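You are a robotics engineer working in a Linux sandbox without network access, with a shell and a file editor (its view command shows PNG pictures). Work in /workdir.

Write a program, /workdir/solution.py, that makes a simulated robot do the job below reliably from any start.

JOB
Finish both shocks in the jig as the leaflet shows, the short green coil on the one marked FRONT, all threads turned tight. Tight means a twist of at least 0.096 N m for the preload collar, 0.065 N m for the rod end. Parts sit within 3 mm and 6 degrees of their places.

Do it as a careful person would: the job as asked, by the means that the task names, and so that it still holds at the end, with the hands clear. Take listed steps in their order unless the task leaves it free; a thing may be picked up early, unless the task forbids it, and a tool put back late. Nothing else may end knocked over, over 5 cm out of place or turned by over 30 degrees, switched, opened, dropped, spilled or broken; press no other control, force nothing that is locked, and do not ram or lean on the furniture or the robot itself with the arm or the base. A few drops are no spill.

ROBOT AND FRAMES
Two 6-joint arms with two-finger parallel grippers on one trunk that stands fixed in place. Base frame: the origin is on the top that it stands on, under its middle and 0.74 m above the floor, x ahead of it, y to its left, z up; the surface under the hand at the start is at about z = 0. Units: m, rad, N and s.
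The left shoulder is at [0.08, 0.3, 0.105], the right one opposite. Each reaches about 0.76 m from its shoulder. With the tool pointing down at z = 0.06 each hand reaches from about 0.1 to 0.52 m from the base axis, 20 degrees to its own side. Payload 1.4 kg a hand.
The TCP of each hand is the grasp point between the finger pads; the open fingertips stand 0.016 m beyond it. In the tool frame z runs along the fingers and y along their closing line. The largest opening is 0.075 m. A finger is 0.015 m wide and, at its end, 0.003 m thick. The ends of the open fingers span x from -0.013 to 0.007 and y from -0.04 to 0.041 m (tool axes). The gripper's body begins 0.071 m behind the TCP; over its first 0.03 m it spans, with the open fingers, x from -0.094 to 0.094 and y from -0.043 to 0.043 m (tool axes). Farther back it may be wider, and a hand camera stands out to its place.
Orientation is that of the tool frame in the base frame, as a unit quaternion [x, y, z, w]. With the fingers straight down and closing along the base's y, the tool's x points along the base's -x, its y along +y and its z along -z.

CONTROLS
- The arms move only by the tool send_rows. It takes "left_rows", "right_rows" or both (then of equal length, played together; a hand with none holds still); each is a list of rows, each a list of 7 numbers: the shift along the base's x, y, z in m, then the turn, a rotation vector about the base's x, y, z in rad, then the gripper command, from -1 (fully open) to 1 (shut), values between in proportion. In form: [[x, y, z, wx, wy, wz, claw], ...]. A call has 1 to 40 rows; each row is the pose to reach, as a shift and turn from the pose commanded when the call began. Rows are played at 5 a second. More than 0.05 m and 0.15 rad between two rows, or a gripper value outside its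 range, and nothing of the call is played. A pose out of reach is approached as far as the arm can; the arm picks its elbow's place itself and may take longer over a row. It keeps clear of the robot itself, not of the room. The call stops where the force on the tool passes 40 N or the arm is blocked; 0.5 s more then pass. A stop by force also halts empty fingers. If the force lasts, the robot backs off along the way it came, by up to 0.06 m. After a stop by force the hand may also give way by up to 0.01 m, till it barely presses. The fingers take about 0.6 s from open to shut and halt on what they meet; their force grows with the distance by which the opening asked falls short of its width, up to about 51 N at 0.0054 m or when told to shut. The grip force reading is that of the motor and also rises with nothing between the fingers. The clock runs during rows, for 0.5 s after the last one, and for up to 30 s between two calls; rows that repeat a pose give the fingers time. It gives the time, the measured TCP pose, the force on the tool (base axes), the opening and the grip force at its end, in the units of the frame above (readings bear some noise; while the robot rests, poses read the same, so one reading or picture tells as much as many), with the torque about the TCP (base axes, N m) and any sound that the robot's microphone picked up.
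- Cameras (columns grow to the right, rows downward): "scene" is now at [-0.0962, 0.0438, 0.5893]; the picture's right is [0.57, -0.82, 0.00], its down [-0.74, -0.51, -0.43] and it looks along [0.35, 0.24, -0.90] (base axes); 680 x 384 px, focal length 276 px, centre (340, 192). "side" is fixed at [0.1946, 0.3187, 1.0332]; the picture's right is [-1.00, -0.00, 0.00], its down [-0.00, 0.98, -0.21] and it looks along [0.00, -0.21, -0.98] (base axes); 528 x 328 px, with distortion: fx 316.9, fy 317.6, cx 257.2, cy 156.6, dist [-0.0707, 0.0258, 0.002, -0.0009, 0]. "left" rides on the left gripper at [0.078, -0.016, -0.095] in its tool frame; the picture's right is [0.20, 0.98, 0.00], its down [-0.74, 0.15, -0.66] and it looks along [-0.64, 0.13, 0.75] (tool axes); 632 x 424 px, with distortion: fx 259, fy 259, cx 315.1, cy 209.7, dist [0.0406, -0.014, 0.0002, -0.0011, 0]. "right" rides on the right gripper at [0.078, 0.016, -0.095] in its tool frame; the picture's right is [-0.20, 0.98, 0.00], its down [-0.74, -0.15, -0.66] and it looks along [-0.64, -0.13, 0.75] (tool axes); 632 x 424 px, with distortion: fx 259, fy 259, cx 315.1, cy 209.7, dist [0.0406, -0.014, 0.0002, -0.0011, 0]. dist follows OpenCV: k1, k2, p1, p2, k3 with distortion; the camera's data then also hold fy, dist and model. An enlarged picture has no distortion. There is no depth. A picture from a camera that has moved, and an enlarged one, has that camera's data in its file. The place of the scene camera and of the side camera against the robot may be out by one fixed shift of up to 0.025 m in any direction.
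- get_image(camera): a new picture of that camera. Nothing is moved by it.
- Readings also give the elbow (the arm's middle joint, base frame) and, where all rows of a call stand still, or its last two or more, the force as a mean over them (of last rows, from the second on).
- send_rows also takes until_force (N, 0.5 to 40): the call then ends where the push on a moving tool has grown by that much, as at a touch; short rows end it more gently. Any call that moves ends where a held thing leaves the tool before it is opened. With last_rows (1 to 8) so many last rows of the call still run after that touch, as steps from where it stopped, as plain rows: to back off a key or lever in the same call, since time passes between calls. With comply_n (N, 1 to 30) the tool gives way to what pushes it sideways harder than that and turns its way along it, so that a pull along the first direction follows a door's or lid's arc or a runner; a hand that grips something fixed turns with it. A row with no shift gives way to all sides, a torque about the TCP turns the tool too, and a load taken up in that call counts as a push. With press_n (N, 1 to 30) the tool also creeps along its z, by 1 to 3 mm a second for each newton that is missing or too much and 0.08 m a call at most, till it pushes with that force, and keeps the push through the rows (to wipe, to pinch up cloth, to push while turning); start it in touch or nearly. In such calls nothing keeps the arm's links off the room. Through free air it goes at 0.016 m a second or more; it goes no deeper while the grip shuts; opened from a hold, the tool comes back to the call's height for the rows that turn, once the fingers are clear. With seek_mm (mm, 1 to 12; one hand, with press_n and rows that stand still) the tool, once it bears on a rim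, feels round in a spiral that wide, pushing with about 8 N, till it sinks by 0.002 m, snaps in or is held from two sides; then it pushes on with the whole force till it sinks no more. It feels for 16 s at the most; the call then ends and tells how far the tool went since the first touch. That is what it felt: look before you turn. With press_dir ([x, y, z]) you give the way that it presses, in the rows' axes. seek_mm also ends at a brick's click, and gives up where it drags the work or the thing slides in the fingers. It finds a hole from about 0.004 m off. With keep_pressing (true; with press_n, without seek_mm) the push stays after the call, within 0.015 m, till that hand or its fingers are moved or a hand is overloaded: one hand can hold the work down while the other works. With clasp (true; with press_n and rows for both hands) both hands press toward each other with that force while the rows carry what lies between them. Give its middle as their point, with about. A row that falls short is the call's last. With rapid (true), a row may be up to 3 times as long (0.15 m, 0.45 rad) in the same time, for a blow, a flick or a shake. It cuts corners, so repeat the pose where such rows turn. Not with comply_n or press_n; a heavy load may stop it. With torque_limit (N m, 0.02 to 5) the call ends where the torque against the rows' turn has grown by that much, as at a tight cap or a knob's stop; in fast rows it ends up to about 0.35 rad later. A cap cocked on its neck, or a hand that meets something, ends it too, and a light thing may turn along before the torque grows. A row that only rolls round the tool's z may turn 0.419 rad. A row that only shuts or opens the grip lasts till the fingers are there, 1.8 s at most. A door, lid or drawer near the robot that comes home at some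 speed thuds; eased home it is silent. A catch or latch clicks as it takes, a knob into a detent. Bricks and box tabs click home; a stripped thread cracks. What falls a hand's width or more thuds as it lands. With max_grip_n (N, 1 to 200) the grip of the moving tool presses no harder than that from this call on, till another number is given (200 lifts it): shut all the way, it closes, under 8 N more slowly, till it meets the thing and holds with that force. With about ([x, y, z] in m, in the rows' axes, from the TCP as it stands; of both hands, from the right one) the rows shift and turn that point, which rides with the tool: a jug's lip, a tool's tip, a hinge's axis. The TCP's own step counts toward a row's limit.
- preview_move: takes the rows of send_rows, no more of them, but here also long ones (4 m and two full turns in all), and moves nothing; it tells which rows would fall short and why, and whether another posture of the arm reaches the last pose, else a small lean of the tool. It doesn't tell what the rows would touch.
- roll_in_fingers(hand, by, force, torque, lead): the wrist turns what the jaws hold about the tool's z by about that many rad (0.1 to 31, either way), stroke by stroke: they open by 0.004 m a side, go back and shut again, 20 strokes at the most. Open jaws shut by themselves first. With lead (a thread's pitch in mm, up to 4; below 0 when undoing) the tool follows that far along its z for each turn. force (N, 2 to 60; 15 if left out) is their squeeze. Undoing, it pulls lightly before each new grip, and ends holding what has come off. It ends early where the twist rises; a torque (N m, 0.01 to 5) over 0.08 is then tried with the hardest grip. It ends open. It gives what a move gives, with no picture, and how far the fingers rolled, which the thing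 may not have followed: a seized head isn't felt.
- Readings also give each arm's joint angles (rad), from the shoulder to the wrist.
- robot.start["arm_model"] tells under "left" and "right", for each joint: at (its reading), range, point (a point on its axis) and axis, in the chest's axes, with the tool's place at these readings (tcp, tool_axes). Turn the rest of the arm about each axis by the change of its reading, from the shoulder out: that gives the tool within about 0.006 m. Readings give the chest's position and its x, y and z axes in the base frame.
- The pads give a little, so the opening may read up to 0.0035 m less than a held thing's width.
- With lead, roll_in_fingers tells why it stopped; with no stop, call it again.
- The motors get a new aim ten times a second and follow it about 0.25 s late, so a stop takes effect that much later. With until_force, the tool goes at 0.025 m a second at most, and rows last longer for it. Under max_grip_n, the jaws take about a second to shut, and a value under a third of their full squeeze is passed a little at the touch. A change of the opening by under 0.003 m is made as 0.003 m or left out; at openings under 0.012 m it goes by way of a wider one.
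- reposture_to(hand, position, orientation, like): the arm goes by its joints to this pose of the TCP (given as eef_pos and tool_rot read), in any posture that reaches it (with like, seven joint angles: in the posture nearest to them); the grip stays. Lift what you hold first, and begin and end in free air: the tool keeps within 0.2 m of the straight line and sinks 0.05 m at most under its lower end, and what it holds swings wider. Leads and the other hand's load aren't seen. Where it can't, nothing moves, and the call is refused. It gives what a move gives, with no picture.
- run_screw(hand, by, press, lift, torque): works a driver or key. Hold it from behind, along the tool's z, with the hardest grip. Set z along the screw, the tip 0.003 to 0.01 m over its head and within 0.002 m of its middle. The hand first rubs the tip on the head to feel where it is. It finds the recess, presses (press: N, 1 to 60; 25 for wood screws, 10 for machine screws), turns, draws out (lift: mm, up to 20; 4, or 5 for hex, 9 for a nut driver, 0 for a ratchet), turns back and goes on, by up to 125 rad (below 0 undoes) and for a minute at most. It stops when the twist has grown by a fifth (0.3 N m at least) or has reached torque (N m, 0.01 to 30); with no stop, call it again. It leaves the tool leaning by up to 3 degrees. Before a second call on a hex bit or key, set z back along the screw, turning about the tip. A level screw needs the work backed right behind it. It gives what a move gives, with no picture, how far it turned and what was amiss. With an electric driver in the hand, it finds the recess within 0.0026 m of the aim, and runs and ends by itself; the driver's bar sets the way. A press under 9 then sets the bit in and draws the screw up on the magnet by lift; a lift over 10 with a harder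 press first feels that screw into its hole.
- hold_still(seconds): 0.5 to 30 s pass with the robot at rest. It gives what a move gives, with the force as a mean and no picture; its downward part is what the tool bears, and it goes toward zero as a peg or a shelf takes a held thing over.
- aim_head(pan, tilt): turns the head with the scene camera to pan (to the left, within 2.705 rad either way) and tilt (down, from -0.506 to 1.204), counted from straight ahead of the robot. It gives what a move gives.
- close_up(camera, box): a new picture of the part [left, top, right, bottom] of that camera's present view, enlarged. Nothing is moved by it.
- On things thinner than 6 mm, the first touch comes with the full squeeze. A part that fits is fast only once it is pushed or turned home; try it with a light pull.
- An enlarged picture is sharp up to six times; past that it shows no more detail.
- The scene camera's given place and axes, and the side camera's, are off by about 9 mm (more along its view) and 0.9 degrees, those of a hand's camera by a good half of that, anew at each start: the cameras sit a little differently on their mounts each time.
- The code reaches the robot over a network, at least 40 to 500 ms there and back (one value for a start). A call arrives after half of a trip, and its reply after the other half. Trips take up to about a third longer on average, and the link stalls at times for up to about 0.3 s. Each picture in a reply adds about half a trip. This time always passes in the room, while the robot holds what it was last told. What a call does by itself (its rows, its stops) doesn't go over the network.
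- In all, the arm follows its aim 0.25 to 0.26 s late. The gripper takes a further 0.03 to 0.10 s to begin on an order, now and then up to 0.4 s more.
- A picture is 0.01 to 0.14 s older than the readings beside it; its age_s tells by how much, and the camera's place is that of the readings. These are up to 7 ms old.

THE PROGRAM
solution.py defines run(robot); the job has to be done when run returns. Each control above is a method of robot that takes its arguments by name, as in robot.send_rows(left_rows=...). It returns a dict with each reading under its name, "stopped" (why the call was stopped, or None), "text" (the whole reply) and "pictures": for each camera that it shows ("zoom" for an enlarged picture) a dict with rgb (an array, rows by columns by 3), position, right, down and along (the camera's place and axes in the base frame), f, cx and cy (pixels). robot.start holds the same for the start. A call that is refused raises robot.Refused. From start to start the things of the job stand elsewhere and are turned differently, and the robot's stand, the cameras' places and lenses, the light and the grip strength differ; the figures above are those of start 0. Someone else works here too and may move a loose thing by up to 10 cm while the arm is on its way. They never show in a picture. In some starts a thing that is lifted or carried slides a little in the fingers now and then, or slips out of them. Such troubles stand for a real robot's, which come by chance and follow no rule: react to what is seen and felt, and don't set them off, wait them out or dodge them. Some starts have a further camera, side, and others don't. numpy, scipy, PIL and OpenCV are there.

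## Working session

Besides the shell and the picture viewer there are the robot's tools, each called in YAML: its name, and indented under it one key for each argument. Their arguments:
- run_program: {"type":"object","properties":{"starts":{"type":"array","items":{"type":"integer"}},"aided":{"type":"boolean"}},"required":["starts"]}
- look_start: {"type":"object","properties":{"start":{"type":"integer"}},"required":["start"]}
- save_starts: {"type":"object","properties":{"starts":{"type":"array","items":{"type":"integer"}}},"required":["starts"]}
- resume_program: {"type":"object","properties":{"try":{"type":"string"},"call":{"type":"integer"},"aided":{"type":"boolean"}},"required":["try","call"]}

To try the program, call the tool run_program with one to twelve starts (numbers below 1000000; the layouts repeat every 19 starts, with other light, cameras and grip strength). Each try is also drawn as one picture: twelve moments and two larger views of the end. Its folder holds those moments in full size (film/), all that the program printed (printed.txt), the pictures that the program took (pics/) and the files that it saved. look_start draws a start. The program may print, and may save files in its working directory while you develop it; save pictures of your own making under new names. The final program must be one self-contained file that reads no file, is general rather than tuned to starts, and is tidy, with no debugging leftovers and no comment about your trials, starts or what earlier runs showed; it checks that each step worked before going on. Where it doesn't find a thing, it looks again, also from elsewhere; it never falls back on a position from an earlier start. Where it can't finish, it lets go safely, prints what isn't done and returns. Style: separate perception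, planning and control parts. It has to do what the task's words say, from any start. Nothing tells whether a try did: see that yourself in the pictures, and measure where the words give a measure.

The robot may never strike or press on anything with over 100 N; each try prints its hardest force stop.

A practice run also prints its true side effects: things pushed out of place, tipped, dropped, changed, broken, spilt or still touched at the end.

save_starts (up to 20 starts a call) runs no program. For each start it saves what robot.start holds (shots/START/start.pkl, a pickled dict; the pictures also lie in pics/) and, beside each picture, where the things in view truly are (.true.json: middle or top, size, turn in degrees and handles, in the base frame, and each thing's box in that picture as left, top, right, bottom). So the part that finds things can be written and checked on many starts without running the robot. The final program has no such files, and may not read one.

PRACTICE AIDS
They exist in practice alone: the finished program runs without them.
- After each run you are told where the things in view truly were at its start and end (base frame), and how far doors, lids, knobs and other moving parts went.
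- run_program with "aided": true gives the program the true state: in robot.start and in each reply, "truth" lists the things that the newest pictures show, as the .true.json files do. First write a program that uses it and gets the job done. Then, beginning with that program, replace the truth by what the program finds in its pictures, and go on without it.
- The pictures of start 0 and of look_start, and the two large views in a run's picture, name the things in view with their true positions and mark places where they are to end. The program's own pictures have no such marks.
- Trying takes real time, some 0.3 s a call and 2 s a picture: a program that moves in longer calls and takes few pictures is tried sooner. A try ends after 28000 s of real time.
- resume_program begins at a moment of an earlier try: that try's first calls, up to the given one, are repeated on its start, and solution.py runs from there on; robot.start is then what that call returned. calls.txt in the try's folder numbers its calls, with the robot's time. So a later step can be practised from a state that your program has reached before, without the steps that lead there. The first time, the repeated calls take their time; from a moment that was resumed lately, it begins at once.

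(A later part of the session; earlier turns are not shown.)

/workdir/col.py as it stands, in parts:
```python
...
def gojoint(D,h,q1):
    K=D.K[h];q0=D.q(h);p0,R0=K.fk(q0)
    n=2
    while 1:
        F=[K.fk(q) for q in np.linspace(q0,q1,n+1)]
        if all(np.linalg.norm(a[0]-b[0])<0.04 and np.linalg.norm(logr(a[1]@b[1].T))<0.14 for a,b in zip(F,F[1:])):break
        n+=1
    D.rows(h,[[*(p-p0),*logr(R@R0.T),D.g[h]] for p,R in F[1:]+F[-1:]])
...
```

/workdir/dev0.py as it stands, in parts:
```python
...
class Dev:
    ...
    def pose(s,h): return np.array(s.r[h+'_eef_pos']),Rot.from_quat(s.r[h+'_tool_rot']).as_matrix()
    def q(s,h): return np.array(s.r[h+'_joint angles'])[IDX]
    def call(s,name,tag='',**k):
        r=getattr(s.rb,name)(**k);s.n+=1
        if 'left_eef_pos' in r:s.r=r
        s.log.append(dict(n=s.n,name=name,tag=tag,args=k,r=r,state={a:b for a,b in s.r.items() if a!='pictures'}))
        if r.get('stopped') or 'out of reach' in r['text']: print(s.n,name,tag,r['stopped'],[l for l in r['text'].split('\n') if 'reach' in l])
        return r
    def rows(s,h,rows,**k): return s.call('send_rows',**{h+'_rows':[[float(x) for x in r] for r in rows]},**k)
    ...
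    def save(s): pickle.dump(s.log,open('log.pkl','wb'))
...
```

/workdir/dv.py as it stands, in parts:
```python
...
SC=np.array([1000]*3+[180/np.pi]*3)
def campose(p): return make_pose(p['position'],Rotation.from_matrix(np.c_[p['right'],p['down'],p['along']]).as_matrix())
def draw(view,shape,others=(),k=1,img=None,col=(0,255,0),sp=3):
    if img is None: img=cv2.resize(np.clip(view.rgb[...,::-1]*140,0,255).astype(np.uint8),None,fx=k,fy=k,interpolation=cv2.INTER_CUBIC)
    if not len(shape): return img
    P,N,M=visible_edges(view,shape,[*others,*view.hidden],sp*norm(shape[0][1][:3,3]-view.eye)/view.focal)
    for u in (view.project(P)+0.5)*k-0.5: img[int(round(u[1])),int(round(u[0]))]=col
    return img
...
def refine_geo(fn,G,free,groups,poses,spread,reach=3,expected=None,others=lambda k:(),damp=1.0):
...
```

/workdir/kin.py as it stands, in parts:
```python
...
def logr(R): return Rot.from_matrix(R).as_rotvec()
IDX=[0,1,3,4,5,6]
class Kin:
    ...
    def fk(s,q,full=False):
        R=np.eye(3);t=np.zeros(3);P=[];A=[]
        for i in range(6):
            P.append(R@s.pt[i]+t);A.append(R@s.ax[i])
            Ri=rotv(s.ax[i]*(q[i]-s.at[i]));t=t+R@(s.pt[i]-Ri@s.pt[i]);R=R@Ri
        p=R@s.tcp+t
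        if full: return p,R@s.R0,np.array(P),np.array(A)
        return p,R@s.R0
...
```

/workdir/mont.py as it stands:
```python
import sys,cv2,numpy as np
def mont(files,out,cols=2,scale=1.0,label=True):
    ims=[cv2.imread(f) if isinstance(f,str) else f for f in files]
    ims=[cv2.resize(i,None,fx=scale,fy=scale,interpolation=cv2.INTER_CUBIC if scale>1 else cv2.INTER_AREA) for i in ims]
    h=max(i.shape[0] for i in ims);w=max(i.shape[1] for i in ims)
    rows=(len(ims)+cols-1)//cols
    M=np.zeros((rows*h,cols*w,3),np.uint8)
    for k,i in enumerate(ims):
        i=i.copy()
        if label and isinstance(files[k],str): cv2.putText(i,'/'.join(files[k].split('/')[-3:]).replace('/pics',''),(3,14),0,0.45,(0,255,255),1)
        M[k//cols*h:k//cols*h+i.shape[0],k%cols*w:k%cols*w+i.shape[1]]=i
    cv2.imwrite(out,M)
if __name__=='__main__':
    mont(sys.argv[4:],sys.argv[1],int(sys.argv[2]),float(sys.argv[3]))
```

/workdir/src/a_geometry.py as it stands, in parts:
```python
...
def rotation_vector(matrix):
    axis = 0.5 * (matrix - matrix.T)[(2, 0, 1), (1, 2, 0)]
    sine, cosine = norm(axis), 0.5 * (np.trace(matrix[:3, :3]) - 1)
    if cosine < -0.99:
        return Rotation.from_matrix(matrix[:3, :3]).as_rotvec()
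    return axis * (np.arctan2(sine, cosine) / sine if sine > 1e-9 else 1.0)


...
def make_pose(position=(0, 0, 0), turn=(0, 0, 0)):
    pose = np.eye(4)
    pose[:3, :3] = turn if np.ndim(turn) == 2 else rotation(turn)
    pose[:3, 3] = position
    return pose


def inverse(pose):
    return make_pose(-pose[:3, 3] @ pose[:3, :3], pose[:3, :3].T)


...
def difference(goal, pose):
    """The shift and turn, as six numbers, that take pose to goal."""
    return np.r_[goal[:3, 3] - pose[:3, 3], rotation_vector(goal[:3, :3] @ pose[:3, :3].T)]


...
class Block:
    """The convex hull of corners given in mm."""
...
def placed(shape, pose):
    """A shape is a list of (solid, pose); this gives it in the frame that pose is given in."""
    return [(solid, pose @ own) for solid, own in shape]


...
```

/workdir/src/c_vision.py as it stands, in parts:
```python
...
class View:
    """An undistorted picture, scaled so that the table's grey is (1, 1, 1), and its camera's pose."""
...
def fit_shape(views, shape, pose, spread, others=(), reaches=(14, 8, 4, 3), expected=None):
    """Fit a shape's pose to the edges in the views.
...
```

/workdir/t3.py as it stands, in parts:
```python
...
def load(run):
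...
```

```bash
cd /workdir; cat > t5.py <<'E'
from dv import *
from kin import Kin
A=pickle.load(open('fits.pkl','rb'))
for ri,(run,s) in enumerate(zip(sorted(glob.glob('runs/005*')),(1,3,8))):
    D=A[44*ri:44*ri+44];st=pickle.load(open(f'shots/{s}/start.pkl','rb'))
    K={h:Kin(st['arm_model'][h],np.array([0,0,0.105])) for h in('left','right')}
    for d in D:
        p,R,P,Ax=K[d['h']].fk(d['q'],True)
        d['Jac']=np.r_[np.cross(Ax,p-P).T,Ax.T]
        com=[(0,P[0]),(1.4,(P[1]+P[2])/2),(1.0,(P[2]+P[3])/2),(0.47,(P[3]+P[4])/2),(0.4,(P[4]+P[5])/2),(0.7,P[5]+0.035*R[:,2])]
        d['tau']=np.array([sum(Ax[j]@np.cross(c-P[j],-9.81*m*Z) for m,c in com[j:]) for j in range(6)])
    if ri==0: print('fk err',np.abs([(K[d['h']].fk(d['q'])[0]-d['tool'][:3,3])*1000 for d in D]).max(0),'tau',D[0]['tau'])
    for mode in('off','off+sag','off+sag+gain'):
        def res(x,raw=False):
            J=make_pose((x[0],x[1],x[4]),(0,0,x[2]));out=[]
            for d in D:
                y=x[5:29] if d['h']=='left' else x[29:]
                dq=y[6:12]+y[12:18]*d['tau']+y[18:24]*(d['q']-[1,-0.3,1.8,1.2,1.57,0.2])
                k=K[d['h']];T=make_pose(*k.fk(d['q']+dq))@inverse(make_pose(*k.fk(d['q'])))
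                cam=T@d['cam']@make_pose(y[:3],y[3:6])
                rel=inverse(cam)@J;rel[:3,3]/=1+x[3]
                e=difference(d['cam']@rel,d['J'])
                if raw: out.append(difference(J@inverse(d['J'])@d['tool'],J@inverse(d['cam']@rel)@d['tool']));continue
                C=np.linalg.inv(d['I'])+d['Jac']@d['Jac'].T*0.0005**2
                out.append(np.linalg.solve(np.linalg.cholesky(C),e))
            if raw:return np.array(out)
            sg=np.r_[[0.004]*3,[0.007]*3,[0.03]*6,[0.01 if 'sag' in mode else 1e-7]*6,[0.02 if 'gain' in mode else 1e-7]*6]
            return np.r_[np.ravel(out),x[5:]/np.r_[sg,sg],x[4]/0.002]
        x=np.zeros(53);x[:2]=D[0]['J'][:2,3]
        r=least_squares(res,x,loss='soft_l1',x_scale='jac',max_nfev=15);x=r.x
        E=res(x,True)*SC
        print(s,mode,'cost %.0f'%r.cost,'jig',x[:5]*[1000,1000,57.3,100,1000],'rms',E.std(0))
        for y in(x[5:29],x[29:]):print('    cam',y[:6]*SC,'off',y[6:12]/DEG,*(('sag',y[12:18]/DEG) if 'sag' in mode else ()),*(('gain',y[18:]/DEG) if 'gain' in mode else ()))
E
time python3 t5.py
```

```text
fk err [0.56 0.45 0.5 ] tau [ 0.    5.76  5.7   0.61  0.11 -0.  ]
1 off cost 1224 jig [309.7    3.91   0.25   0.78   0.09] rms [3.8  2.21 2.15 0.66 0.97 0.25]
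    cam [-4.14  0.89 -0.73  0.71 -0.43  0.69] off [-0.54  0.77  0.58  1.03  0.32 -3.56]
    cam [ -1.88   4.16 -11.34  -0.46  -0.2    2.15] off [-0.76 -0.2  -0.03  0.01 -0.08  1.55]
1 off+sag cost 566 jig [304.87  10.58   0.66   0.89  -1.34] rms [2.07 1.45 0.99 0.34 0.39 0.35]
    cam [-8.06  4.01 -3.98  0.89 -0.41  1.89] off [-2.03  1.65  0.31  1.34 -0.71 -3.28] sag [-0.   -0.02  0.03  1.05 -1.36  0.  ]
    cam [ 0.09  2.28 -7.84 -0.64 -0.16  1.24] off [-0.19 -0.65  0.   -0.1  -0.75  2.28] sag [ 0.    0.05  0.01  0.29  1.87 -0.  ]
1 off+sag+gain cost 495 jig [305.64   5.49   0.55   0.56  -0.64] rms [1.67 1.4  1.06 0.38 0.37 0.42]
    cam [-6.49  4.65 -3.96  1.05 -0.51  1.02] off [-1.42  2.08 -0.03  0.24 -0.32 -3.27] sag [ 0.    0.16 -0.    1.55 -0.41 -0.  ] gain [-1.72 -3.09 -0.34  1.23  0.16 -0.37]
    cam [-0.62  2.33 -7.85 -0.58 -0.17  1.59] off [-0.48 -0.74  0.05  0.26 -0.52  1.87] sag [ 0.   -0.05  0.01  0.44  0.4  -0.  ] gain [ 0.69  1.27  0.03 -0.2  -0.6   0.25]
3 off cost 283 jig [245.27  12.7    0.72   0.39   7.16] rms [0.75 0.79 0.58 0.19 0.22 0.15]
    cam [-1.65  1.26 -7.45 -0.16 -0.    0.31] off [-0.38 -0.27  0.34  2.78  0.36 -1.02]
    cam [ 3.08 -0.49 -9.55 -0.14  0.17  0.03] off [ 0.64  0.03 -0.78  2.34 -0.37 -0.28]
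3 off+sag cost 579 jig [250.38   1.44  -0.21   0.79   0.56] rms [3.08 1.64 1.19 0.36 0.67 0.29]
    cam [-2.78 -1.27 -5.6   0.25 -0.01  1.24] off [-0.06  0.93  0.13  0.42  0.5  -0.76] sag [-0.   -0.1   0.02  0.89 -1.83  0.  ]
    cam [ -1.13   2.3  -11.42  -0.1    0.3    1.28] off [-0.44 -0.29  0.58  1.34  0.02 -1.16] sag [-0.    0.08  0.08  0.42  0.31  0.  ]
3 off+sag+gain cost 428 jig [249.03   1.85  -0.    -0.41   1.8 ] rms [1.34 1.04 1.23 0.35 0.37 0.35]
    cam [-1.72  0.09 -4.58 -0.04 -0.14  0.57] off [ 0.04  1.09  0.11  0.26  0.42 -0.79] sag [-0.    0.15  0.02  0.76 -0.3  -0.  ] gain [-1.71 -3.7  -1.17  0.23 -0.04 -0.39]
    cam [ 0.67 -0.79 -9.96 -0.45  0.54  0.94] off [-0.74 -0.93  0.76  1.16 -0.11 -1.25] sag [ 0.   -0.02  0.13  0.51  0.17  0.  ] gain [ 0.42  1.33  0.46  1.62 -0.01 -0.11]
8 off cost 310 jig [303.79 103.25  -1.01   1.2   -0.08] rms [0.86 0.8  0.55 0.17 0.15 0.15]
    cam [-1.32  2.93 -7.32 -0.27 -0.    0.18] off [ 1.18 -0.04  0.06 -0.69  0.2   0.45]
    cam [ 0.4   2.   -4.46 -0.23  0.28 -0.44] off [-0.39  0.17  0.76  1.45  2.36 -2.44]
8 off+sag cost 294 jig [304.5  105.5   -0.61   0.95  -0.92] rms [1.08 0.83 0.48 0.16 0.21 0.16]
    cam [-1.22  1.21 -5.3  -0.36  0.02  0.11] off [ 0.81 -0.38 -0.12 -0.59  0.21  0.43] sag [0.   0.02 0.03 0.3  0.84 0.  ]
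    cam [ 0.53  0.69 -2.74 -0.17  0.42 -0.37] off [-0.27  0.18  0.22  1.    2.57 -2.64] sag [-0.    0.01  0.03  0.79  0.23  0.  ]
8 off+sag+gain cost 294 jig [303.65 107.53  -0.6   -0.07  -0.22] rms [1.   0.76 0.53 0.17 0.25 0.18]
    cam [-0.77  0.33 -2.3  -0.39 -0.02  0.05] off [ 0.69 -0.41  0.01  0.01  0.21  0.29] sag [-0.   -0.04  0.    0.09  0.64  0.  ] gain [-0.02  0.42 -0.27 -1.02 -0.55  0.16]
    cam [ 1.41  1.68 -2.19 -0.27  0.48 -0.68] off [-0.34  0.84  0.2   0.35  2.22 -2.4 ] sag [-0.    0.04  0.05  0.8   0.32  0.  ] gain [-1.36 -1.   -0.37  0.05 -0.44 -0.22]
real	1m36.608s
user	1m38.869s
sys	0m0.175s
```

```bash
cd /workdir; python3 - <<'E'
s=open('t5.py').read()
s=s.replace("r=least_squares(res,x,loss='soft_l1',x_scale='jac',max_nfev=15);x=r.x","""for it in range(3):
            r0=res(x);Jm=np.array([(res(x+e*1e-6)-r0)/1e-6 for e in np.eye(len(x))]).T;w=np.ones(len(r0))
            for k in range(6):
                dx=-np.linalg.lstsq(Jm*w[:,None],r0*w,rcond=1e-14)[0];rr=r0+Jm@dx
                w[:264]=np.repeat((1+(rr[:264].reshape(-1,6)**2).sum(1)/30)**-0.5,6)
            x=x+dx""").replace("r.cost","np.sum((rr*w)**2)")
open('t5.py','w').write(s)
E
time python3 t5.py
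```

```text
fk err [0.56 0.45 0.5 ] tau [ 0.    5.76  5.7   0.61  0.11 -0.  ]
1 off cost 587 jig [298.38  20.29   2.02   0.42   6.28] rms [0.86 0.66 0.54 0.21 0.21 0.16]
    cam [-8.91  0.98 -5.3   0.16  0.1   0.53] off [-2.36  0.45 -0.14  4.25 -0.89 -3.95]
    cam [ 1.33  5.69 -9.95 -0.48 -0.08  0.21] off [ 1.48 -0.23 -0.53 -0.23 -0.75  3.27]
1 off+sag cost 537 jig [297.7   19.24   1.86   0.22   2.92] rms [0.78 0.61 0.52 0.17 0.17 0.17]
    cam [-8.87 -2.46 -1.76  0.06  0.07  0.5 ] off [-2.2   0.15 -0.14  3.94 -0.89 -3.99] sag [ 0.    0.04 -0.01  0.71  1.3   0.  ]
    cam [ 1.58  4.43 -7.76 -0.46 -0.1   0.19] off [ 1.41 -1.05  0.57 -0.78 -0.79  3.34] sag [ 0.    0.06 -0.04  0.31  0.96 -0.  ]
1 off+sag+gain cost 518 jig [297.04  20.9    2.03  -0.44   2.62] rms [0.86 0.62 0.51 0.17 0.17 0.17]
    cam [-8.68 -3.85 -0.15 -0.11  0.03  0.46] off [-2.34  0.37  0.13  4.16 -0.9  -4.03] sag [ 0.   -0.04 -0.04  0.55  0.1   0.  ] gain [-0.08  0.08 -0.61 -0.76 -0.94  0.15]
    cam [ 1.72  3.92 -6.34 -0.52 -0.1   0.18] off [ 1.57 -0.76  0.15 -1.07 -0.8   3.39] sag [-0.    0.08  0.03  0.4   0.03 -0.  ] gain [-0.46 -0.56 -0.34 -0.06 -0.71 -0.08]
3 off cost 538 jig [245.13  12.95   0.68   0.29   6.06] rms [0.8  0.77 0.6  0.22 0.21 0.16]
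    cam [-1.68  0.86 -6.99 -0.19  0.03  0.23] off [-0.35 -0.44  0.68  2.56  0.41 -1.14]
    cam [ 3.39 -1.01 -9.48 -0.24  0.1  -0.01] off [ 0.71  0.04 -0.5   2.08 -0.36 -0.2 ]
3 off+sag cost 506 jig [245.27  12.54   0.58   0.16   1.47] rms [0.81 0.68 0.58 0.2  0.19 0.16]
    cam [-1.26 -2.24 -3.88 -0.25 -0.03  0.15] off [-0.29 -0.65  1.65  1.95  0.46 -1.19] sag [-0.    0.03 -0.13  0.75  1.05 -0.  ]
    cam [ 3.26 -3.18 -7.14 -0.31  0.12 -0.01] off [ 0.61 -0.34  0.58  1.41 -0.43 -0.2 ] sag [-0.    0.05 -0.09  0.59  1.02 -0.  ]
3 off+sag+gain cost 485 jig [244.84  13.07   0.61  -0.22   1.5 ] rms [0.91 0.69 0.56 0.22 0.2  0.15]
    cam [-1.38 -2.59 -3.03 -0.28 -0.01  0.17] off [-0.29 -0.3   1.    1.88  0.45 -1.17] sag [-0.   -0.14  0.02  0.77  0.13 -0.  ] gain [ 0.04  0.9  -0.45 -0.22 -0.48 -0.07]
    cam [ 3.68 -3.04 -6.02 -0.25  0.07 -0.06] off [ 0.7  -0.36  0.49  1.25 -0.44 -0.13] sag [-0.    0.03 -0.04  0.54  0.22 -0.  ] gain [-0.14 -0.25 -0.37 -0.29 -0.48 -0.17]
8 off cost 523 jig [303.04 103.23  -1.02   1.04   0.09] rms [0.89 0.84 0.55 0.19 0.17 0.16]
    cam [-1.58  3.32 -7.28 -0.28  0.11  0.13] off [ 1.36 -0.31  0.42 -0.88  0.23  0.43]
    cam [ 1.24  1.18 -4.28 -0.34  0.18 -0.22] off [-0.33 -0.07  0.93  1.46  2.46 -2.63]
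8 off+sag cost 472 jig [304.51 102.18  -1.16   1.35  -1.11] rms [0.91 0.77 0.53 0.19 0.2  0.17]
    cam [-1.47  1.58 -5.8  -0.23  0.09  0.12] off [ 1.38  0.02 -1.77 -0.63  0.27  0.33] sag [-0.   -0.02  0.27  0.18  0.36 -0.  ]
    cam [ 1.09 -0.26 -2.35 -0.28  0.21 -0.19] off [-0.48 -0.72  0.86  1.28  2.52 -2.67] sag [ 0.    0.04  0.02  0.61  1.08 -0.  ]
8 off+sag+gain cost 440 jig [304.28 104.5   -0.9    1.07  -0.97] rms [0.86 0.68 0.46 0.16 0.2  0.16]
    cam [-0.91  1.21 -4.88 -0.28  0.06  0.1 ] off [ 1.17 -0.46 -0.38 -0.33  0.28  0.38] sag [-0.    0.05  0.04  0.11  0.63 -0.  ] gain [ 0.07 -0.14  0.21 -0.37 -0.09  0.06]
    cam [ 0.7   0.1  -2.17 -0.29  0.27 -0.12] off [-0.27  0.11 -0.04  1.11  2.56 -2.71] sag [ 0.   -0.02  0.09  0.9   0.34  0.  ] gain [-0.62  0.39  0.18  0.42 -0.52 -0.05]
real	0m21.856s
user	0m24.677s
sys	0m0.068s
```

```bash
cd /workdir; cat > t6.py <<'E'
from dv import *
G=dict(xf=7,zt=16,xt=-5,yi0=0,yo0=2.2,zk=-12,xk=-31,yi1=0.7,yo1=7.5,xb=-70,yi2=2.5,yo2=25,xf1=7,xf2=7,c=1.0)
cache={}
def fn(g,v):
    k=tuple(g.values())
    if k not in cache:
        tip=[(x,y,z) for x,z in((g['xf'],g['zt']-g['c']),(g['xf']-g['c'],g['zt']),(g['xt'],g['zt'])) for y in(g['yi0'],g['yo0'])]
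        mid=[(x,y,g['zk']) for x in(g['xf1'],g['xk']) for y in(g['yi1'],g['yo1'])]
        base=[(x,y,-56) for x in(g['xf2'],g['xb']) for y in(g['yi2'],g['yo2'])]
        cache[k]=[(Block([(x,s*y,z) for x,y,z in c],BLACK),s) for s in(-1,1) for c in(tip+mid,mid+base)]
    return [(b,make_pose((0,s*v.gap/2,0))) for b,s in cache[k]]
def palm(): return [(Block([(x,y,z) for x,z in((15,-50),(-38,-22),(-100,-22),(-100,-80),(15,-80)) for y in(-90,90)],METAL),np.eye(4))]
groups=[];names=[];M={'left':[],'right':[]}
def mk(p,st,h,grey=None):
    tool=make_pose(st[h+'_eef_pos'],Rotation.from_quat(st[h+'_tool_rot']).as_matrix());M[h].append(inverse(tool)@campose(p))
    if 'dist' in p:
        Km=np.array([[p['f'],0,p['cx']-0.5],[0,p['fy'],p['cy']-0.5],[0,0,1]]);p=dict(p,rgb=cv2.undistort(p['rgb'],Km,p['dist']))
    v=View(p,None,np.median(p['rgb'][:120].reshape(-1,3),0));v.gap=st[h+'_finger_gap'];v.h=h;return v
for run in sorted(glob.glob('runs/005*')):
    L=pickle.load(open(run+'/log.pkl','rb'))
    for h in M:
        g=[mk(e['r']['pictures']['zoom'],e['state'],h) for e in L if e['tag'] in('fingers','jig') and e['args']['camera']==h]
        groups.append(g[:9]);names.append(run+h)
    print([v.gap for v in g[:5]])
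for s in range(19):
    st=pickle.load(open(f'shots/{s}/start.pkl','rb'))
    for h in M:groups.append([mk(st['pictures'][h],st,h)]);names.append(f'{s}{h}')
for h in M:
    m=np.mean(M[h],0);m[:3,:3]=Rotation.from_matrix(m[:3,:3]).as_matrix();M[h]=m;print(h,(m[:3,3]*1000).tolist(),rotation_vector(m).tolist(),m[:3,:3].round(4).tolist())
for g in groups:
    for v in g:v.pose=M[v.h]
sp=[0.004]*3+[0.007]*3;P=[]
for g in groups:
    P.append(fit_shape(g[:3],lambda v:fn(G,v),np.eye(4),sp,others=palm(),reaches=(30,20,12,8,5)).pose)
E0=[np.eye(4)]*len(P)
for it in range(8):
    G,P=refine_geo(fn,G,[k for k in G if k not in('xf','zt')],groups,P,sp,reach=[10,8,6,4,4,3,3,3][it],expected=E0,others=lambda k:placed(palm(),P[k]))
print(G)
D=np.array([difference(inverse(M[g[0].h])@inverse(p)@M[g[0].h],np.eye(4))*SC for g,p in zip(groups,P)])
for n,d in list(zip(names,D))[:14]:print(n,d)
print(D[6:].mean(0),D[6:].std(0))
mont([draw(groups[k][j],placed(fn(G,groups[k][j]),P[k]),placed(palm(),P[k])) for k,j in((0,1),(1,2),(2,0),(12,0))],'v/a.png',2)
E
time python3 t6.py
```

```text
[0.075, 0.0381, 0.0151, 0.0, 0.075]
[0.075, 0.038, 0.0149, 0.0, 0.075]
[0.075, 0.038, 0.015, 0.0, 0.075]
left [77.93391588989664, -16.118562319435245, -94.62298437997165] [-0.5989993792397178, -0.48815253980742185, 1.3038921115755164] [[0.2027, -0.7387, -0.6428], [0.9792, 0.1531, 0.1328], [0.0003, -0.6564, 0.7544]]
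right [77.91415505448992, 16.161247006145967, -94.65551756983872] [-0.5143290010246456, -0.6326222319755127, 1.690194994618768] [[-0.2033, -0.7387, -0.6427], [0.9791, -0.1532, -0.1337], [0.0003, -0.6564, 0.7544]]
{5: (16566, 0.99, -0.12, 0.52)}
{5: (17415, 0.99, -0.03, 0.28)}
{5: (17726, 0.98, -0.02, 0.23)}
{5: (18143, 0.93, -0.01, 0.18)}
{5: (19704, 0.93, 0.0, 0.16)}
{5: (20228, 0.92, -0.0, 0.15)}
{5: (20261, 0.92, -0.0, 0.14)}
{5: (20258, 0.92, -0.0, 0.13)}
{'xf': 7, 'zt': 16, 'xt': -4.958, 'yi0': -0.001, 'yo0': 2.825, 'zk': -11.284, 'xk': -28.9, 'yi1': 0.759, 'yo1': 7.664, 'xb': -62.124, 'yi2': 3.574, 'yo2': 26.195, 'xf1': 7.133, 'xf2': 7.414, 'c': 0.008}
runs/005_start1left [-6.89 -1.15 -3.78  0.17 -0.18  0.39]
runs/005_start1right [ 0.05  2.89 -6.89 -0.32  0.15  0.05]
runs/005_start3left [ 1.33 -1.34 -4.68 -0.01 -0.44 -0.01]
runs/005_start3right [ 1.76 -2.89 -7.58 -0.05  0.37  0.18]
runs/005_start8left [ 0.08  2.85 -5.07 -0.05 -0.07 -0.17]
runs/005_start8right [-0.06 -1.29 -0.78 -0.16  0.4  -0.18]
0left [-2.72 -0.26 -2.96 -0.36 -0.23 -0.09]
0right [-7.86  0.33  4.03 -0.28  0.11  0.01]
1left [-7.41 -1.32 -3.5   0.16  0.02  0.3 ]
1right [ 0.24  3.03 -6.38 -0.09  0.07  0.07]
2left [-5.27  0.18  2.26  0.03  0.01 -0.14]
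2right [  1.37   0.2  -12.57  -0.05   0.21   0.3 ]
3left [ 0.43 -1.4  -4.41  0.05 -0.11 -0.16]
3right [ 2.3  -3.04 -7.23 -0.    0.13  0.26]
[-0.95 -1.3  -0.22 -0.01  0.03  0.05] [3.86 2.69 5.77 0.25 0.14 0.26]
real	0m25.886s
user	0m24.409s
sys	0m0.844s
```

View /workdir/v/a.png

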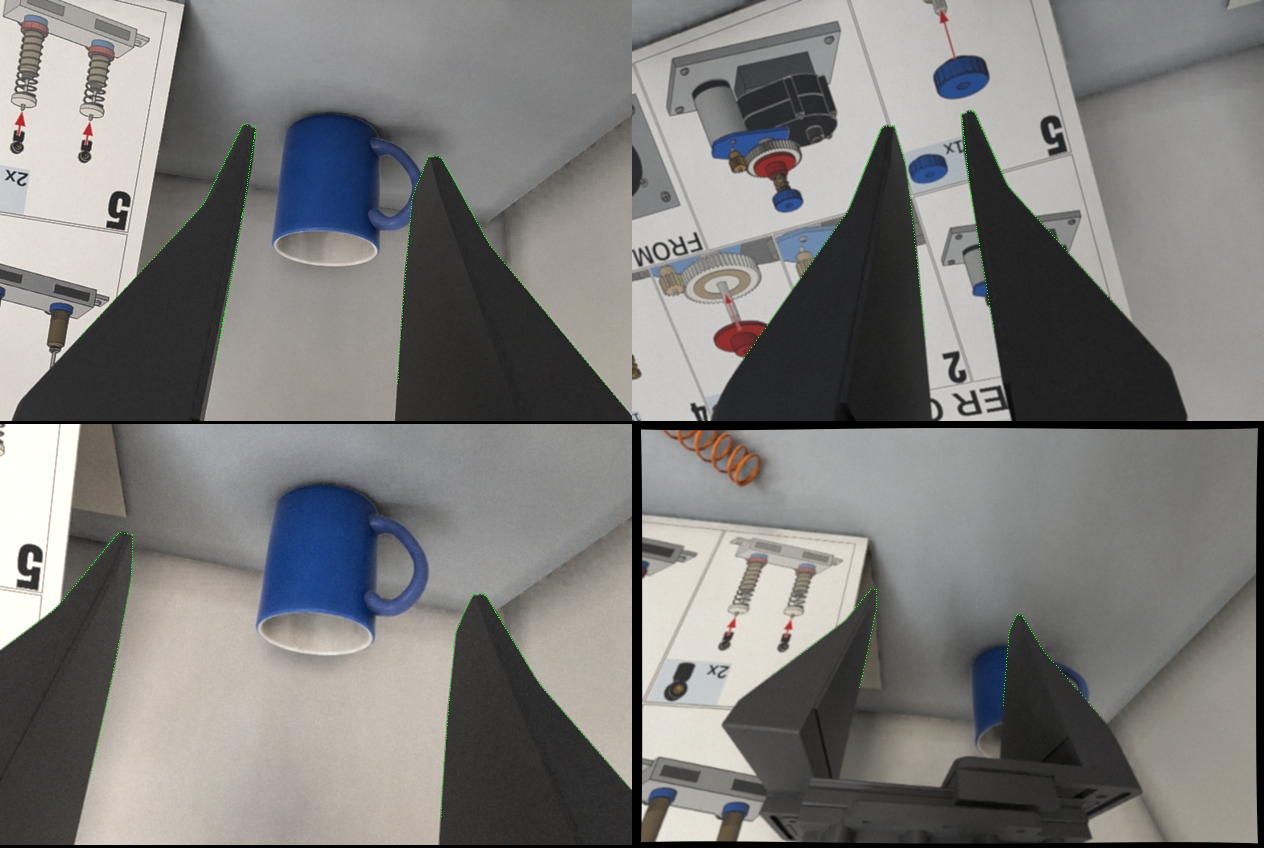

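```bash
cd /workdir
cat > e3.py <<'E'
def run(robot):
    D=Dev(robot)
    for h in ('left','right'): gojoint(D,h,np.array([-0.1,-0.5,1.9,1.2,1.57,0]))
    for h in ('left','right'):
        K=D.K[h];q0=np.array([0.5,-0.3,1.7,1.3,1.5,0.2]);gojoint(D,h,q0)
        p,R=K.fk(q0+0.05)
        try:
            r=D.call('reposture_to',hand=h,position=p.tolist(),orientation=Rot.from_matrix(R).as_quat().tolist())
            print(r['time_s'],D.q(h)-q0-0.05)
        except Exception as e: print(e)
        qc=[q0+0.05]
        def play(Q,tag):
            p0,R0=K.fk(qc[0]);D.rows(h,[[*(p-p0),*logr(R@R0.T),-1] for p,R in map(K.fk,Q)],tag=tag);qc[0]=Q[-1];D.log[-1]['qc']=Q[-1];D.log[-1]['h']=h
            return (D.pose(h)[0]-K.fk(Q[-1])[0])*1000
        play([q0+0.025,q0],'go')
        st=np.array([1,1,1,3,3,3])*0.0015
        for k in list(range(1,11))+list(range(9,-11,-1))+list(range(-9,1)): play([q0+st*k],'step')
        for nm,amp,seq in(('d1',0.015,[1,-.8,.64,-.5,.4,-.3,.2,-.1,0]),('d2',0.01,[1,1,-.8,-.8,.6,.6,-.45,-.45,.3,.3,-.15,0]),('app',0.02,[1,1,.66,.33,0]),('slow',0.02,[1,1,.7,.5,.3,.2,.1,.05,0])):
            o=[play([q0+0.0007*k+amp*np.array([1,1,1,1.5,1.5,1.5])*s for s in seq],nm) for k in(0,1,2,3,0)]
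            print(h,nm,np.round(o,1).tolist())
        if h=='left':
            r=D.call('hold_still',seconds=2);print(r['text'])
        gojoint(D,h,np.array([-0.1,-0.5,1.9,1.2,1.57,0]))
    D.log.append(dict(tag='start',r=robot.start));D.save()
E
cat kin.py dev0.py col.py e3.py > solution.py
```

```text
(no output)
```

run_program:
  starts: [8,20]

```text
start 8: the program ran to its end; ended at 172 s after 131 calls; force stops 0; side effects: none; picture: runs/006_start8/film.png
truly, at the start (base frame, m): short green coil middle [0.409, 0.054, 0.034], turned -83.0 degrees; spring cup middle [0.097, -0.153, 0.006], turned -165.0 degrees; long orange coil middle [0.378, 0.425, 0.042], turned 145.0 degrees; spring cup middle [0.262, 0.082, 0.006], turned 157.0 degrees; preload collar middle [0.217, 0.143, 0.005], turned -93.0 degrees; rod end middle [0.111, -0.083, 0.006], turned 177.0 degrees; preload collar middle [0.183, 0.224, 0.005], turned -173.0 degrees; rod end middle [0.413, 0.133, 0.006], turned 160.0 degrees; stripped gear middle [0.309, -0.235, 0.02], turned -90.0 degrees; peg board middle [0.285, 0.288, 0.01], turned -90.0 degrees; leaflet middle [0.529, -0.4, 0.133], turned -90.0 degrees; gear board middle [0.265, -0.235, 0.011], turned -90.0 degrees; new gear middle [0.221, -0.235, 0.02], turned -90.0 degrees; leaflet middle [0.558, 0.107, 0.133], turned -95.0 degrees; mug middle [0.57, 0.5, 0.048], turned 130.0 degrees; peg board middle [0.285, -0.068, 0.01], turned -90.0 degrees
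truly, at the end (base frame, m): short green coil middle [0.409, 0.054, 0.034], turned -83.0 degrees; spring cup middle [0.097, -0.153, 0.006], turned -165.0 degrees; long orange coil middle [0.378, 0.425, 0.042], turned 145.0 degrees; spring cup middle [0.262, 0.082, 0.006], turned 157.0 degrees; preload collar middle [0.217, 0.143, 0.005], turned -93.0 degrees; rod end middle [0.111, -0.083, 0.006], turned 177.0 degrees; preload collar middle [0.183, 0.224, 0.005], turned -173.0 degrees; rod end middle [0.413, 0.133, 0.006], turned 160.0 degrees; peg board middle [0.285, 0.288, 0.01], turned -90.0 degrees; stripped gear middle [0.309, -0.235, 0.02], turned -90.0 degrees; new gear middle [0.221, -0.235, 0.02], turned -90.0 degrees; gear board middle [0.265, -0.235, 0.011], turned -90.0 degrees; leaflet middle [0.529, -0.4, 0.133], turned -90.0 degrees; peg board middle [0.285, -0.068, 0.01], turned -90.0 degrees; scrap tray middle [0.332, -0.57, 0.012], turned -90.0 degrees; clutch board middle [0.205, -0.605, 0.011], turned -90.0 degrees
6.2 [-0.002 -0.003 -0.008 -0.006  0.002 -0.002]
left d1 [[-0.3, 0.3, -0.5], [0.1, 0.5, -0.2], [0.3, 0.6, -1.0], [-0.2, 0.5, -0.3], [-0.4, 0.3, -1.3]]
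left d2 [[-0.0, 0.1, -1.2], [0.1, -0.2, -0.7], [-0.1, -0.2, -0.5], [1.0, 0.0, 0.2], [0.2, -0.2, -0.3]]
left app [[-1.4, 0.8, -3.0], [-1.9, -0.2, -4.2], [-2.7, 0.8, -3.7], [-2.3, 0.2, -4.3], [-1.6, 0.6, -4.6]]
left slow [[-1.8, 0.8, -4.7], [-1.6, 0.4, -4.6], [-0.7, 0.8, -3.3], [-1.8, 0.9, -3.9], [-1.3, 0.7, -3.7]]
time_s: 87.3
left_eef_pos: [0.2565, 0.1693, 0.2197]
left_tool_rot: [0.152, 0.965, -0.103, 0.186]
left_ft_force: [-1.0, -0.2, -1.2]
left_mean force: [-0.71, -0.32, -1.27]
left_moment: [0.0, -0.06, 0.01]
left_finger_gap: 0.075
left_finger_force: 0.2
left_joint angles: [0.503, -0.293, 0.0, 1.707, 1.304, 1.504, 0.204]
left_elbow: [0.011, 0.327, 0.3578]
right_eef_pos: [0.2687, -0.3196, 0.2079]
right_tool_rot: [0.046, 0.964, -0.01, 0.263]
right_ft_force: [0.0, 0.3, 0.7]
right_mean force: [-0.11, 0.06, 0.29]
right_moment: [0.04, 0.05, 0.03]
right_finger_gap: 0.075
right_finger_force: 0.0
right_joint angles: [-0.098, -0.497, 0.0, 1.901, 1.206, 1.564, -0.002]
right_elbow: [-0.0459, -0.29, 0.3371]
chest position: [0.0001, 0.0, 0.105]
chest axes: [[1.0, 0.0, 0.0], [0.0, 1.0, 0.0], [0.0, 0.0, 1.0]]
91.5 [-0.007 -0.003 -0.005 -0.008 -0.009 -0.013]
right d1 [[0.3, 0.4, -0.2], [-0.0, 0.3, 0.3], [-0.4, -0.1, -0.1], [-1.0, -0.0, -0.3], [0.2, 0.1, -0.2]]
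right d2 [[-0.0, 0.2, -0.4], [-0.4, -0.5, -0.3], [0.1, -0.1, 0.1], [0.4, -0.0, 0.0], [-0.0, 0.2, -0.6]]
right app [[-1.9, -0.7, -4.7], [-2.0, -0.7, -4.6], [-1.7, -0.2, -4.7], [-1.9, -0.6, -3.9], [-2.3, -1.1, -3.6]]
right slow [[-1.4, -1.3, -3.8], [-2.0, -1.1, -5.2], [-1.5, -0.8, -4.3], [-0.9, -0.9, -4.0], [-1.5, -0.9, -4.3]]

start 20: the program ran to its end; ended at 205 s after 131 calls; force stops 0; side effects: none; picture: runs/006_start20/film.png
truly, at the start (base frame, m): short green coil middle [0.377, -0.14, 0.042], turned -88.0 degrees; spring cup middle [0.195, -0.195, 0.006], turned 68.0 degrees; long orange coil middle [0.23, 0.157, 0.05], turned -105.0 degrees; spring cup middle [0.301, -0.079, 0.013], turned -127.0 degrees; preload collar middle [0.359, 0.075, 0.005], turned 161.0 degrees; rod end middle [0.254, -0.021, 0.006], turned 89.0 degrees; preload collar middle [0.203, 0.018, 0.005], turned -18.0 degrees; rod end middle [0.364, 0.125, 0.006], turned -104.0 degrees; stripped gear middle [0.309, -0.335, 0.02], turned -90.0 degrees; gear board middle [0.265, -0.335, 0.011], turned -90.0 degrees; peg board middle [0.34, -0.168, 0.01], turned -88.0 degrees; new gear middle [0.221, -0.335, 0.02], turned -90.0 degrees; mug middle [0.57, 0.4, 0.048], turned 130.0 degrees; leaflet middle [0.529, -0.5, 0.133], turned -90.0 degrees; leaflet middle [0.536, 0.049, 0.133], turned -94.0 degrees; peg board middle [0.187, 0.14, 0.01], turned -105.0 degrees
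truly, at the end (base frame, m): short green coil middle [0.377, -0.14, 0.042], turned -88.0 degrees; spring cup middle [0.195, -0.195, 0.006], turned 68.0 degrees; long orange coil middle [0.23, 0.157, 0.05], turned -105.0 degrees; spring cup middle [0.301, -0.079, 0.013], turned -127.0 degrees; preload collar middle [0.359, 0.075, 0.005], turned 161.0 degrees; rod end middle [0.254, -0.021, 0.006], turned 89.0 degrees; preload collar middle [0.203, 0.018, 0.005], turned -18.0 degrees; rod end middle [0.364, 0.125, 0.006], turned -104.0 degrees; stripped gear middle [0.309, -0.335, 0.02], turned -90.0 degrees; new gear middle [0.221, -0.335, 0.02], turned -90.0 degrees; gear board middle [0.265, -0.335, 0.011], turned -90.0 degrees; peg board middle [0.34, -0.168, 0.01], turned -88.0 degrees; peg board middle [0.187, 0.14, 0.01], turned -105.0 degrees; leaflet middle [0.529, -0.5, 0.133], turned -90.0 degrees; mug middle [0.57, 0.4, 0.048], turned 130.0 degrees; leaflet middle [0.536, 0.049, 0.133], turned -94.0 degrees
6.8 [-0.005 -0.005 -0.008 -0.003 -0.009 -0.009]
left d1 [[0.3, 0.5, -0.1], [-0.3, -0.2, -0.1], [-0.4, 0.1, 0.4], [-0.2, -0.0, -0.5], [-0.0, 0.1, -0.3]]
left d2 [[-0.3, 0.2, -0.6], [-0.6, 0.1, -1.7], [-1.0, 1.3, -2.0], [0.1, 0.2, 0.3], [-0.3, 0.9, -1.3]]
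left app [[-1.6, 1.1, -3.7], [-1.0, 1.3, -4.0], [-1.2, 0.5, -4.6], [-1.8, 1.4, -4.5], [-2.1, 0.6, -4.7]]
left slow [[-1.2, 0.6, -3.0], [-1.1, 0.8, -4.2], [-0.4, 1.0, -3.2], [-0.9, -0.1, -2.9], [-1.2, 0.4, -3.8]]
time_s: 104.0
left_eef_pos: [0.2566, 0.1691, 0.2196]
left_tool_rot: [0.154, 0.965, -0.101, 0.186]
left_ft_force: [-0.2, -0.9, -0.8]
left_mean force: [0.07, -0.66, -0.53]
left_moment: [0.03, 0.04, 0.05]
left_finger_gap: 0.075
left_finger_force: 0.0
left_joint angles: [0.506, -0.291, 0.0, 1.705, 1.306, 1.508, 0.201]
left_elbow: [0.0109, 0.327, 0.3581]
right_eef_pos: [0.2673, -0.3222, 0.2086]
right_tool_rot: [0.049, 0.963, -0.014, 0.264]
right_ft_force: [0.4, 0.5, -0.4]
right_mean force: [0.04, 0.25, 0.09]
right_moment: [0.02, 0.0, -0.02]
right_finger_gap: 0.075
right_finger_force: 0.0
right_joint angles: [-0.105, -0.504, 0.0, 1.901, 1.208, 1.571, -0.003]
right_elbow: [-0.0469, -0.289, 0.336]
chest position: [-0.0001, -0.0, 0.1052]
chest axes: [[1.0, 0.0, 0.0], [0.0, 1.0, 0.0], [0.0, 0.0, 1.0]]
109.1 [-0.004 -0.008 -0.003 -0.01  -0.004 -0.004]
right d1 [[-0.0, -0.4, -0.1], [-0.4, -0.2, -0.7], [-0.4, -0.1, -0.5], [-0.7, 0.2, 0.8], [0.4, -0.0, -1.8]]
right d2 [[0.4, -0.5, -1.0], [0.1, 0.1, -0.6], [0.7, -0.1, 0.1], [0.5, 0.6, 0.6], [0.8, 0.3, 0.3]]
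right app [[-2.1, -1.2, -4.7], [-2.0, -1.1, -4.0], [-2.5, -0.2, -4.0], [-1.0, -0.8, -2.9], [-1.8, -0.4, -4.2]]
right slow [[-1.5, -0.9, -3.5], [-1.6, -1.1, -3.6], [-1.7, -0.4, -3.4], [-1.2, -1.2, -2.9], [-2.2, -1.0, -3.3]]
```

```bash
cd /workdir; cat > t7.py <<'E'
from dv import *
from kin import Kin,IDX
for run in sorted(glob.glob('runs/006*')):
    L=pickle.load(open(run+'/log.pkl','rb'))
    for h in('left','right'):
        K=Kin(L[-1]['r']['arm_model'][h],np.array([0,0,0.105]));lag=[];T=[]
        for e in L:
            if e['tag']=='step' and e['h']==h:
                r=e['r'];q=np.array(r[h+'_joint angles'])[IDX];p,R,P,A=K.fk(q,True);J=np.r_[np.cross(A,p-P).T,A.T]
                lag.append(e['qc']-q);T.append(J.T@np.r_[r[h+'_ft_force'],r[h+'_moment']])
        lag=np.array(lag);T=np.array(T)
        print(run,h,'kp',np.array([np.polyfit(lag[:,j],T[:,j],1) for j in range(6)]).T.round(2).tolist(),'noise',np.array([np.std(T[:,j]-np.polyval(np.polyfit(lag[:,j],T[:,j],1),lag[:,j])) for j in range(6)]))
        print(' max',lag.max(0)*1000,'min',lag.min(0)*1000)
        if h=='left':
            for j in range(6):print('   ',' '.join('%d'%round(x) for x in lag[:,j]*1000))
E
python3 t7.py
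```

```text
runs/006_start20 left kp [[-5.78, -40.59, -66.94, -8.1, -0.13, -3.08], [0.0, -0.02, 0.05, 0.04, 0.01, -0.01]] noise [0.16 0.22 0.49 0.31 0.11 0.06]
 max [ 7.5  6.   7.  10.   9.   8.5] min [ -6.   -8.   -7.5  -9.5 -11.   -7.5]
    -2 -1 0 2 1 3 2 2 7 4 2 1 0 -2 1 0 1 -1 -2 -3 -5 -4 -2 -5 -4 -3 -5 -6 -1 -4 -3 -1 1 1 1 2 4 7 5 6
    -6 -4 -3 -1 1 2 4 3 5 6 4 2 1 -1 -3 -4 -5 -4 -6 -3 -5 -6 -5 -8 -8 -5 -7 -5 -7 -8 -7 -5 -2 0 -1 3 3 4 6 4
    -4 -2 -1 1 2 4 3 3 2 3 2 0 -2 -3 -4 -6 -8 -7 -4 -2 -2 -3 -4 -6 -4 -5 -4 -3 -3 -4 -3 -1 0 2 1 3 4 4 5 7
    -2 2 5 6 4 4 7 6 8 10 4 -1 -1 -5 -6 -7 -5 -3 -6 0 -4 -6 -6 -8 -7 -3 -8 -5 -9 -7 -4 0 4 6 0 4 6 5 8 1
    -2 1 4 7 6 5 5 5 6 0 0 -3 -6 -11 -10 -7 -3 -6 -6 -6 -10 -10 -5 -9 0 -5 -10 -11 -6 -9 -4 -2 2 3 6 7 4 9 6 8
    3 1 3 3 5 7 5 6 7 2 2 -3 -3 -7 -5 -4 -2 0 -1 -4 -7 -6 -4 -5 0 -5 -7 -5 -3 -2 1 -4 1 4 5 6 9 8 6 5
runs/006_start20 right kp [[-0.83, -58.05, -84.4, -17.37, -1.61, -2.86], [0.02, 0.01, -0.1, -0.01, -0.02, 0.01]] noise [0.12 0.17 0.35 0.23 0.08 0.04]
 max [ 7.   4.   7.5 11.  11.  11. ] min [ -5.5  -8.5  -8.  -12.5 -13.  -12. ]
runs/006_start8 left kp [[-21.41, -32.82, -26.58, -16.55, 5.58, -5.84], [-0.0, 0.05, 0.04, 0.07, 0.01, 0.0]] noise [0.15 0.17 0.37 0.18 0.11 0.05]
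 max [ 5.   5.   4.5 10.   9.5  8.5] min [ -5.5  -6.  -10.   -8.  -12.5  -8.5]
    -3 -1 1 3 3 5 4 2 0 4 0 -1 0 -1 -4 0 -4 -3 -5 -4 -6 -4 -6 -3 -5 -1 -3 -4 -1 -4 -1 -1 -1 -1 3 0 2 3 2 1
    -2 0 2 1 3 2 4 3 5 5 2 0 -2 -3 -5 -6 -5 -4 -2 -3 -2 -3 -3 -4 -4 -2 -4 -1 -3 -3 -2 0 2 2 5 5 1 2 3 4
    -8 -6 -5 -3 -2 0 1 3 4 3 4 2 -2 -1 -2 -4 -6 -7 -8 -9 -7 -5 -8 -4 -6 -7 -8 -8 -9 -10 -5 -3 -2 0 1 1 0 -1 0 2
    -2 2 7 6 8 8 7 6 8 8 4 -1 0 -5 -6 -8 -5 -5 -2 -7 -3 -8 -4 -8 -3 -3 -8 -7 -5 -5 -2 2 6 4 9 10 4 8 8 7
    -2 1 8 8 10 9 8 4 2 7 2 -2 -2 -7 -6 -4 -8 -4 -8 -8 -12 -5 -8 -5 -8 0 -7 -9 -2 -4 0 1 -2 -2 4 0 1 7 4 3
    1 0 5 5 5 7 9 6 4 8 2 -3 -1 -3 -5 -4 -4 -6 -8 -8 -8 -4 -6 -5 -7 -5 -4 -7 -7 -4 1 0 -1 4 5 2 2 6 6 5
runs/006_start8 right kp [[-18.99, -27.72, -30.88, -8.31, 6.38, -6.53], [0.01, 0.04, 0.08, 0.03, -0.01, 0.0]] noise [0.15 0.18 0.37 0.21 0.1  0.04]
 max [ 5.   7.   6.5 13.  14.  11. ] min [ -5.   -9.5 -11.  -10.   -9.   -7.5]
```

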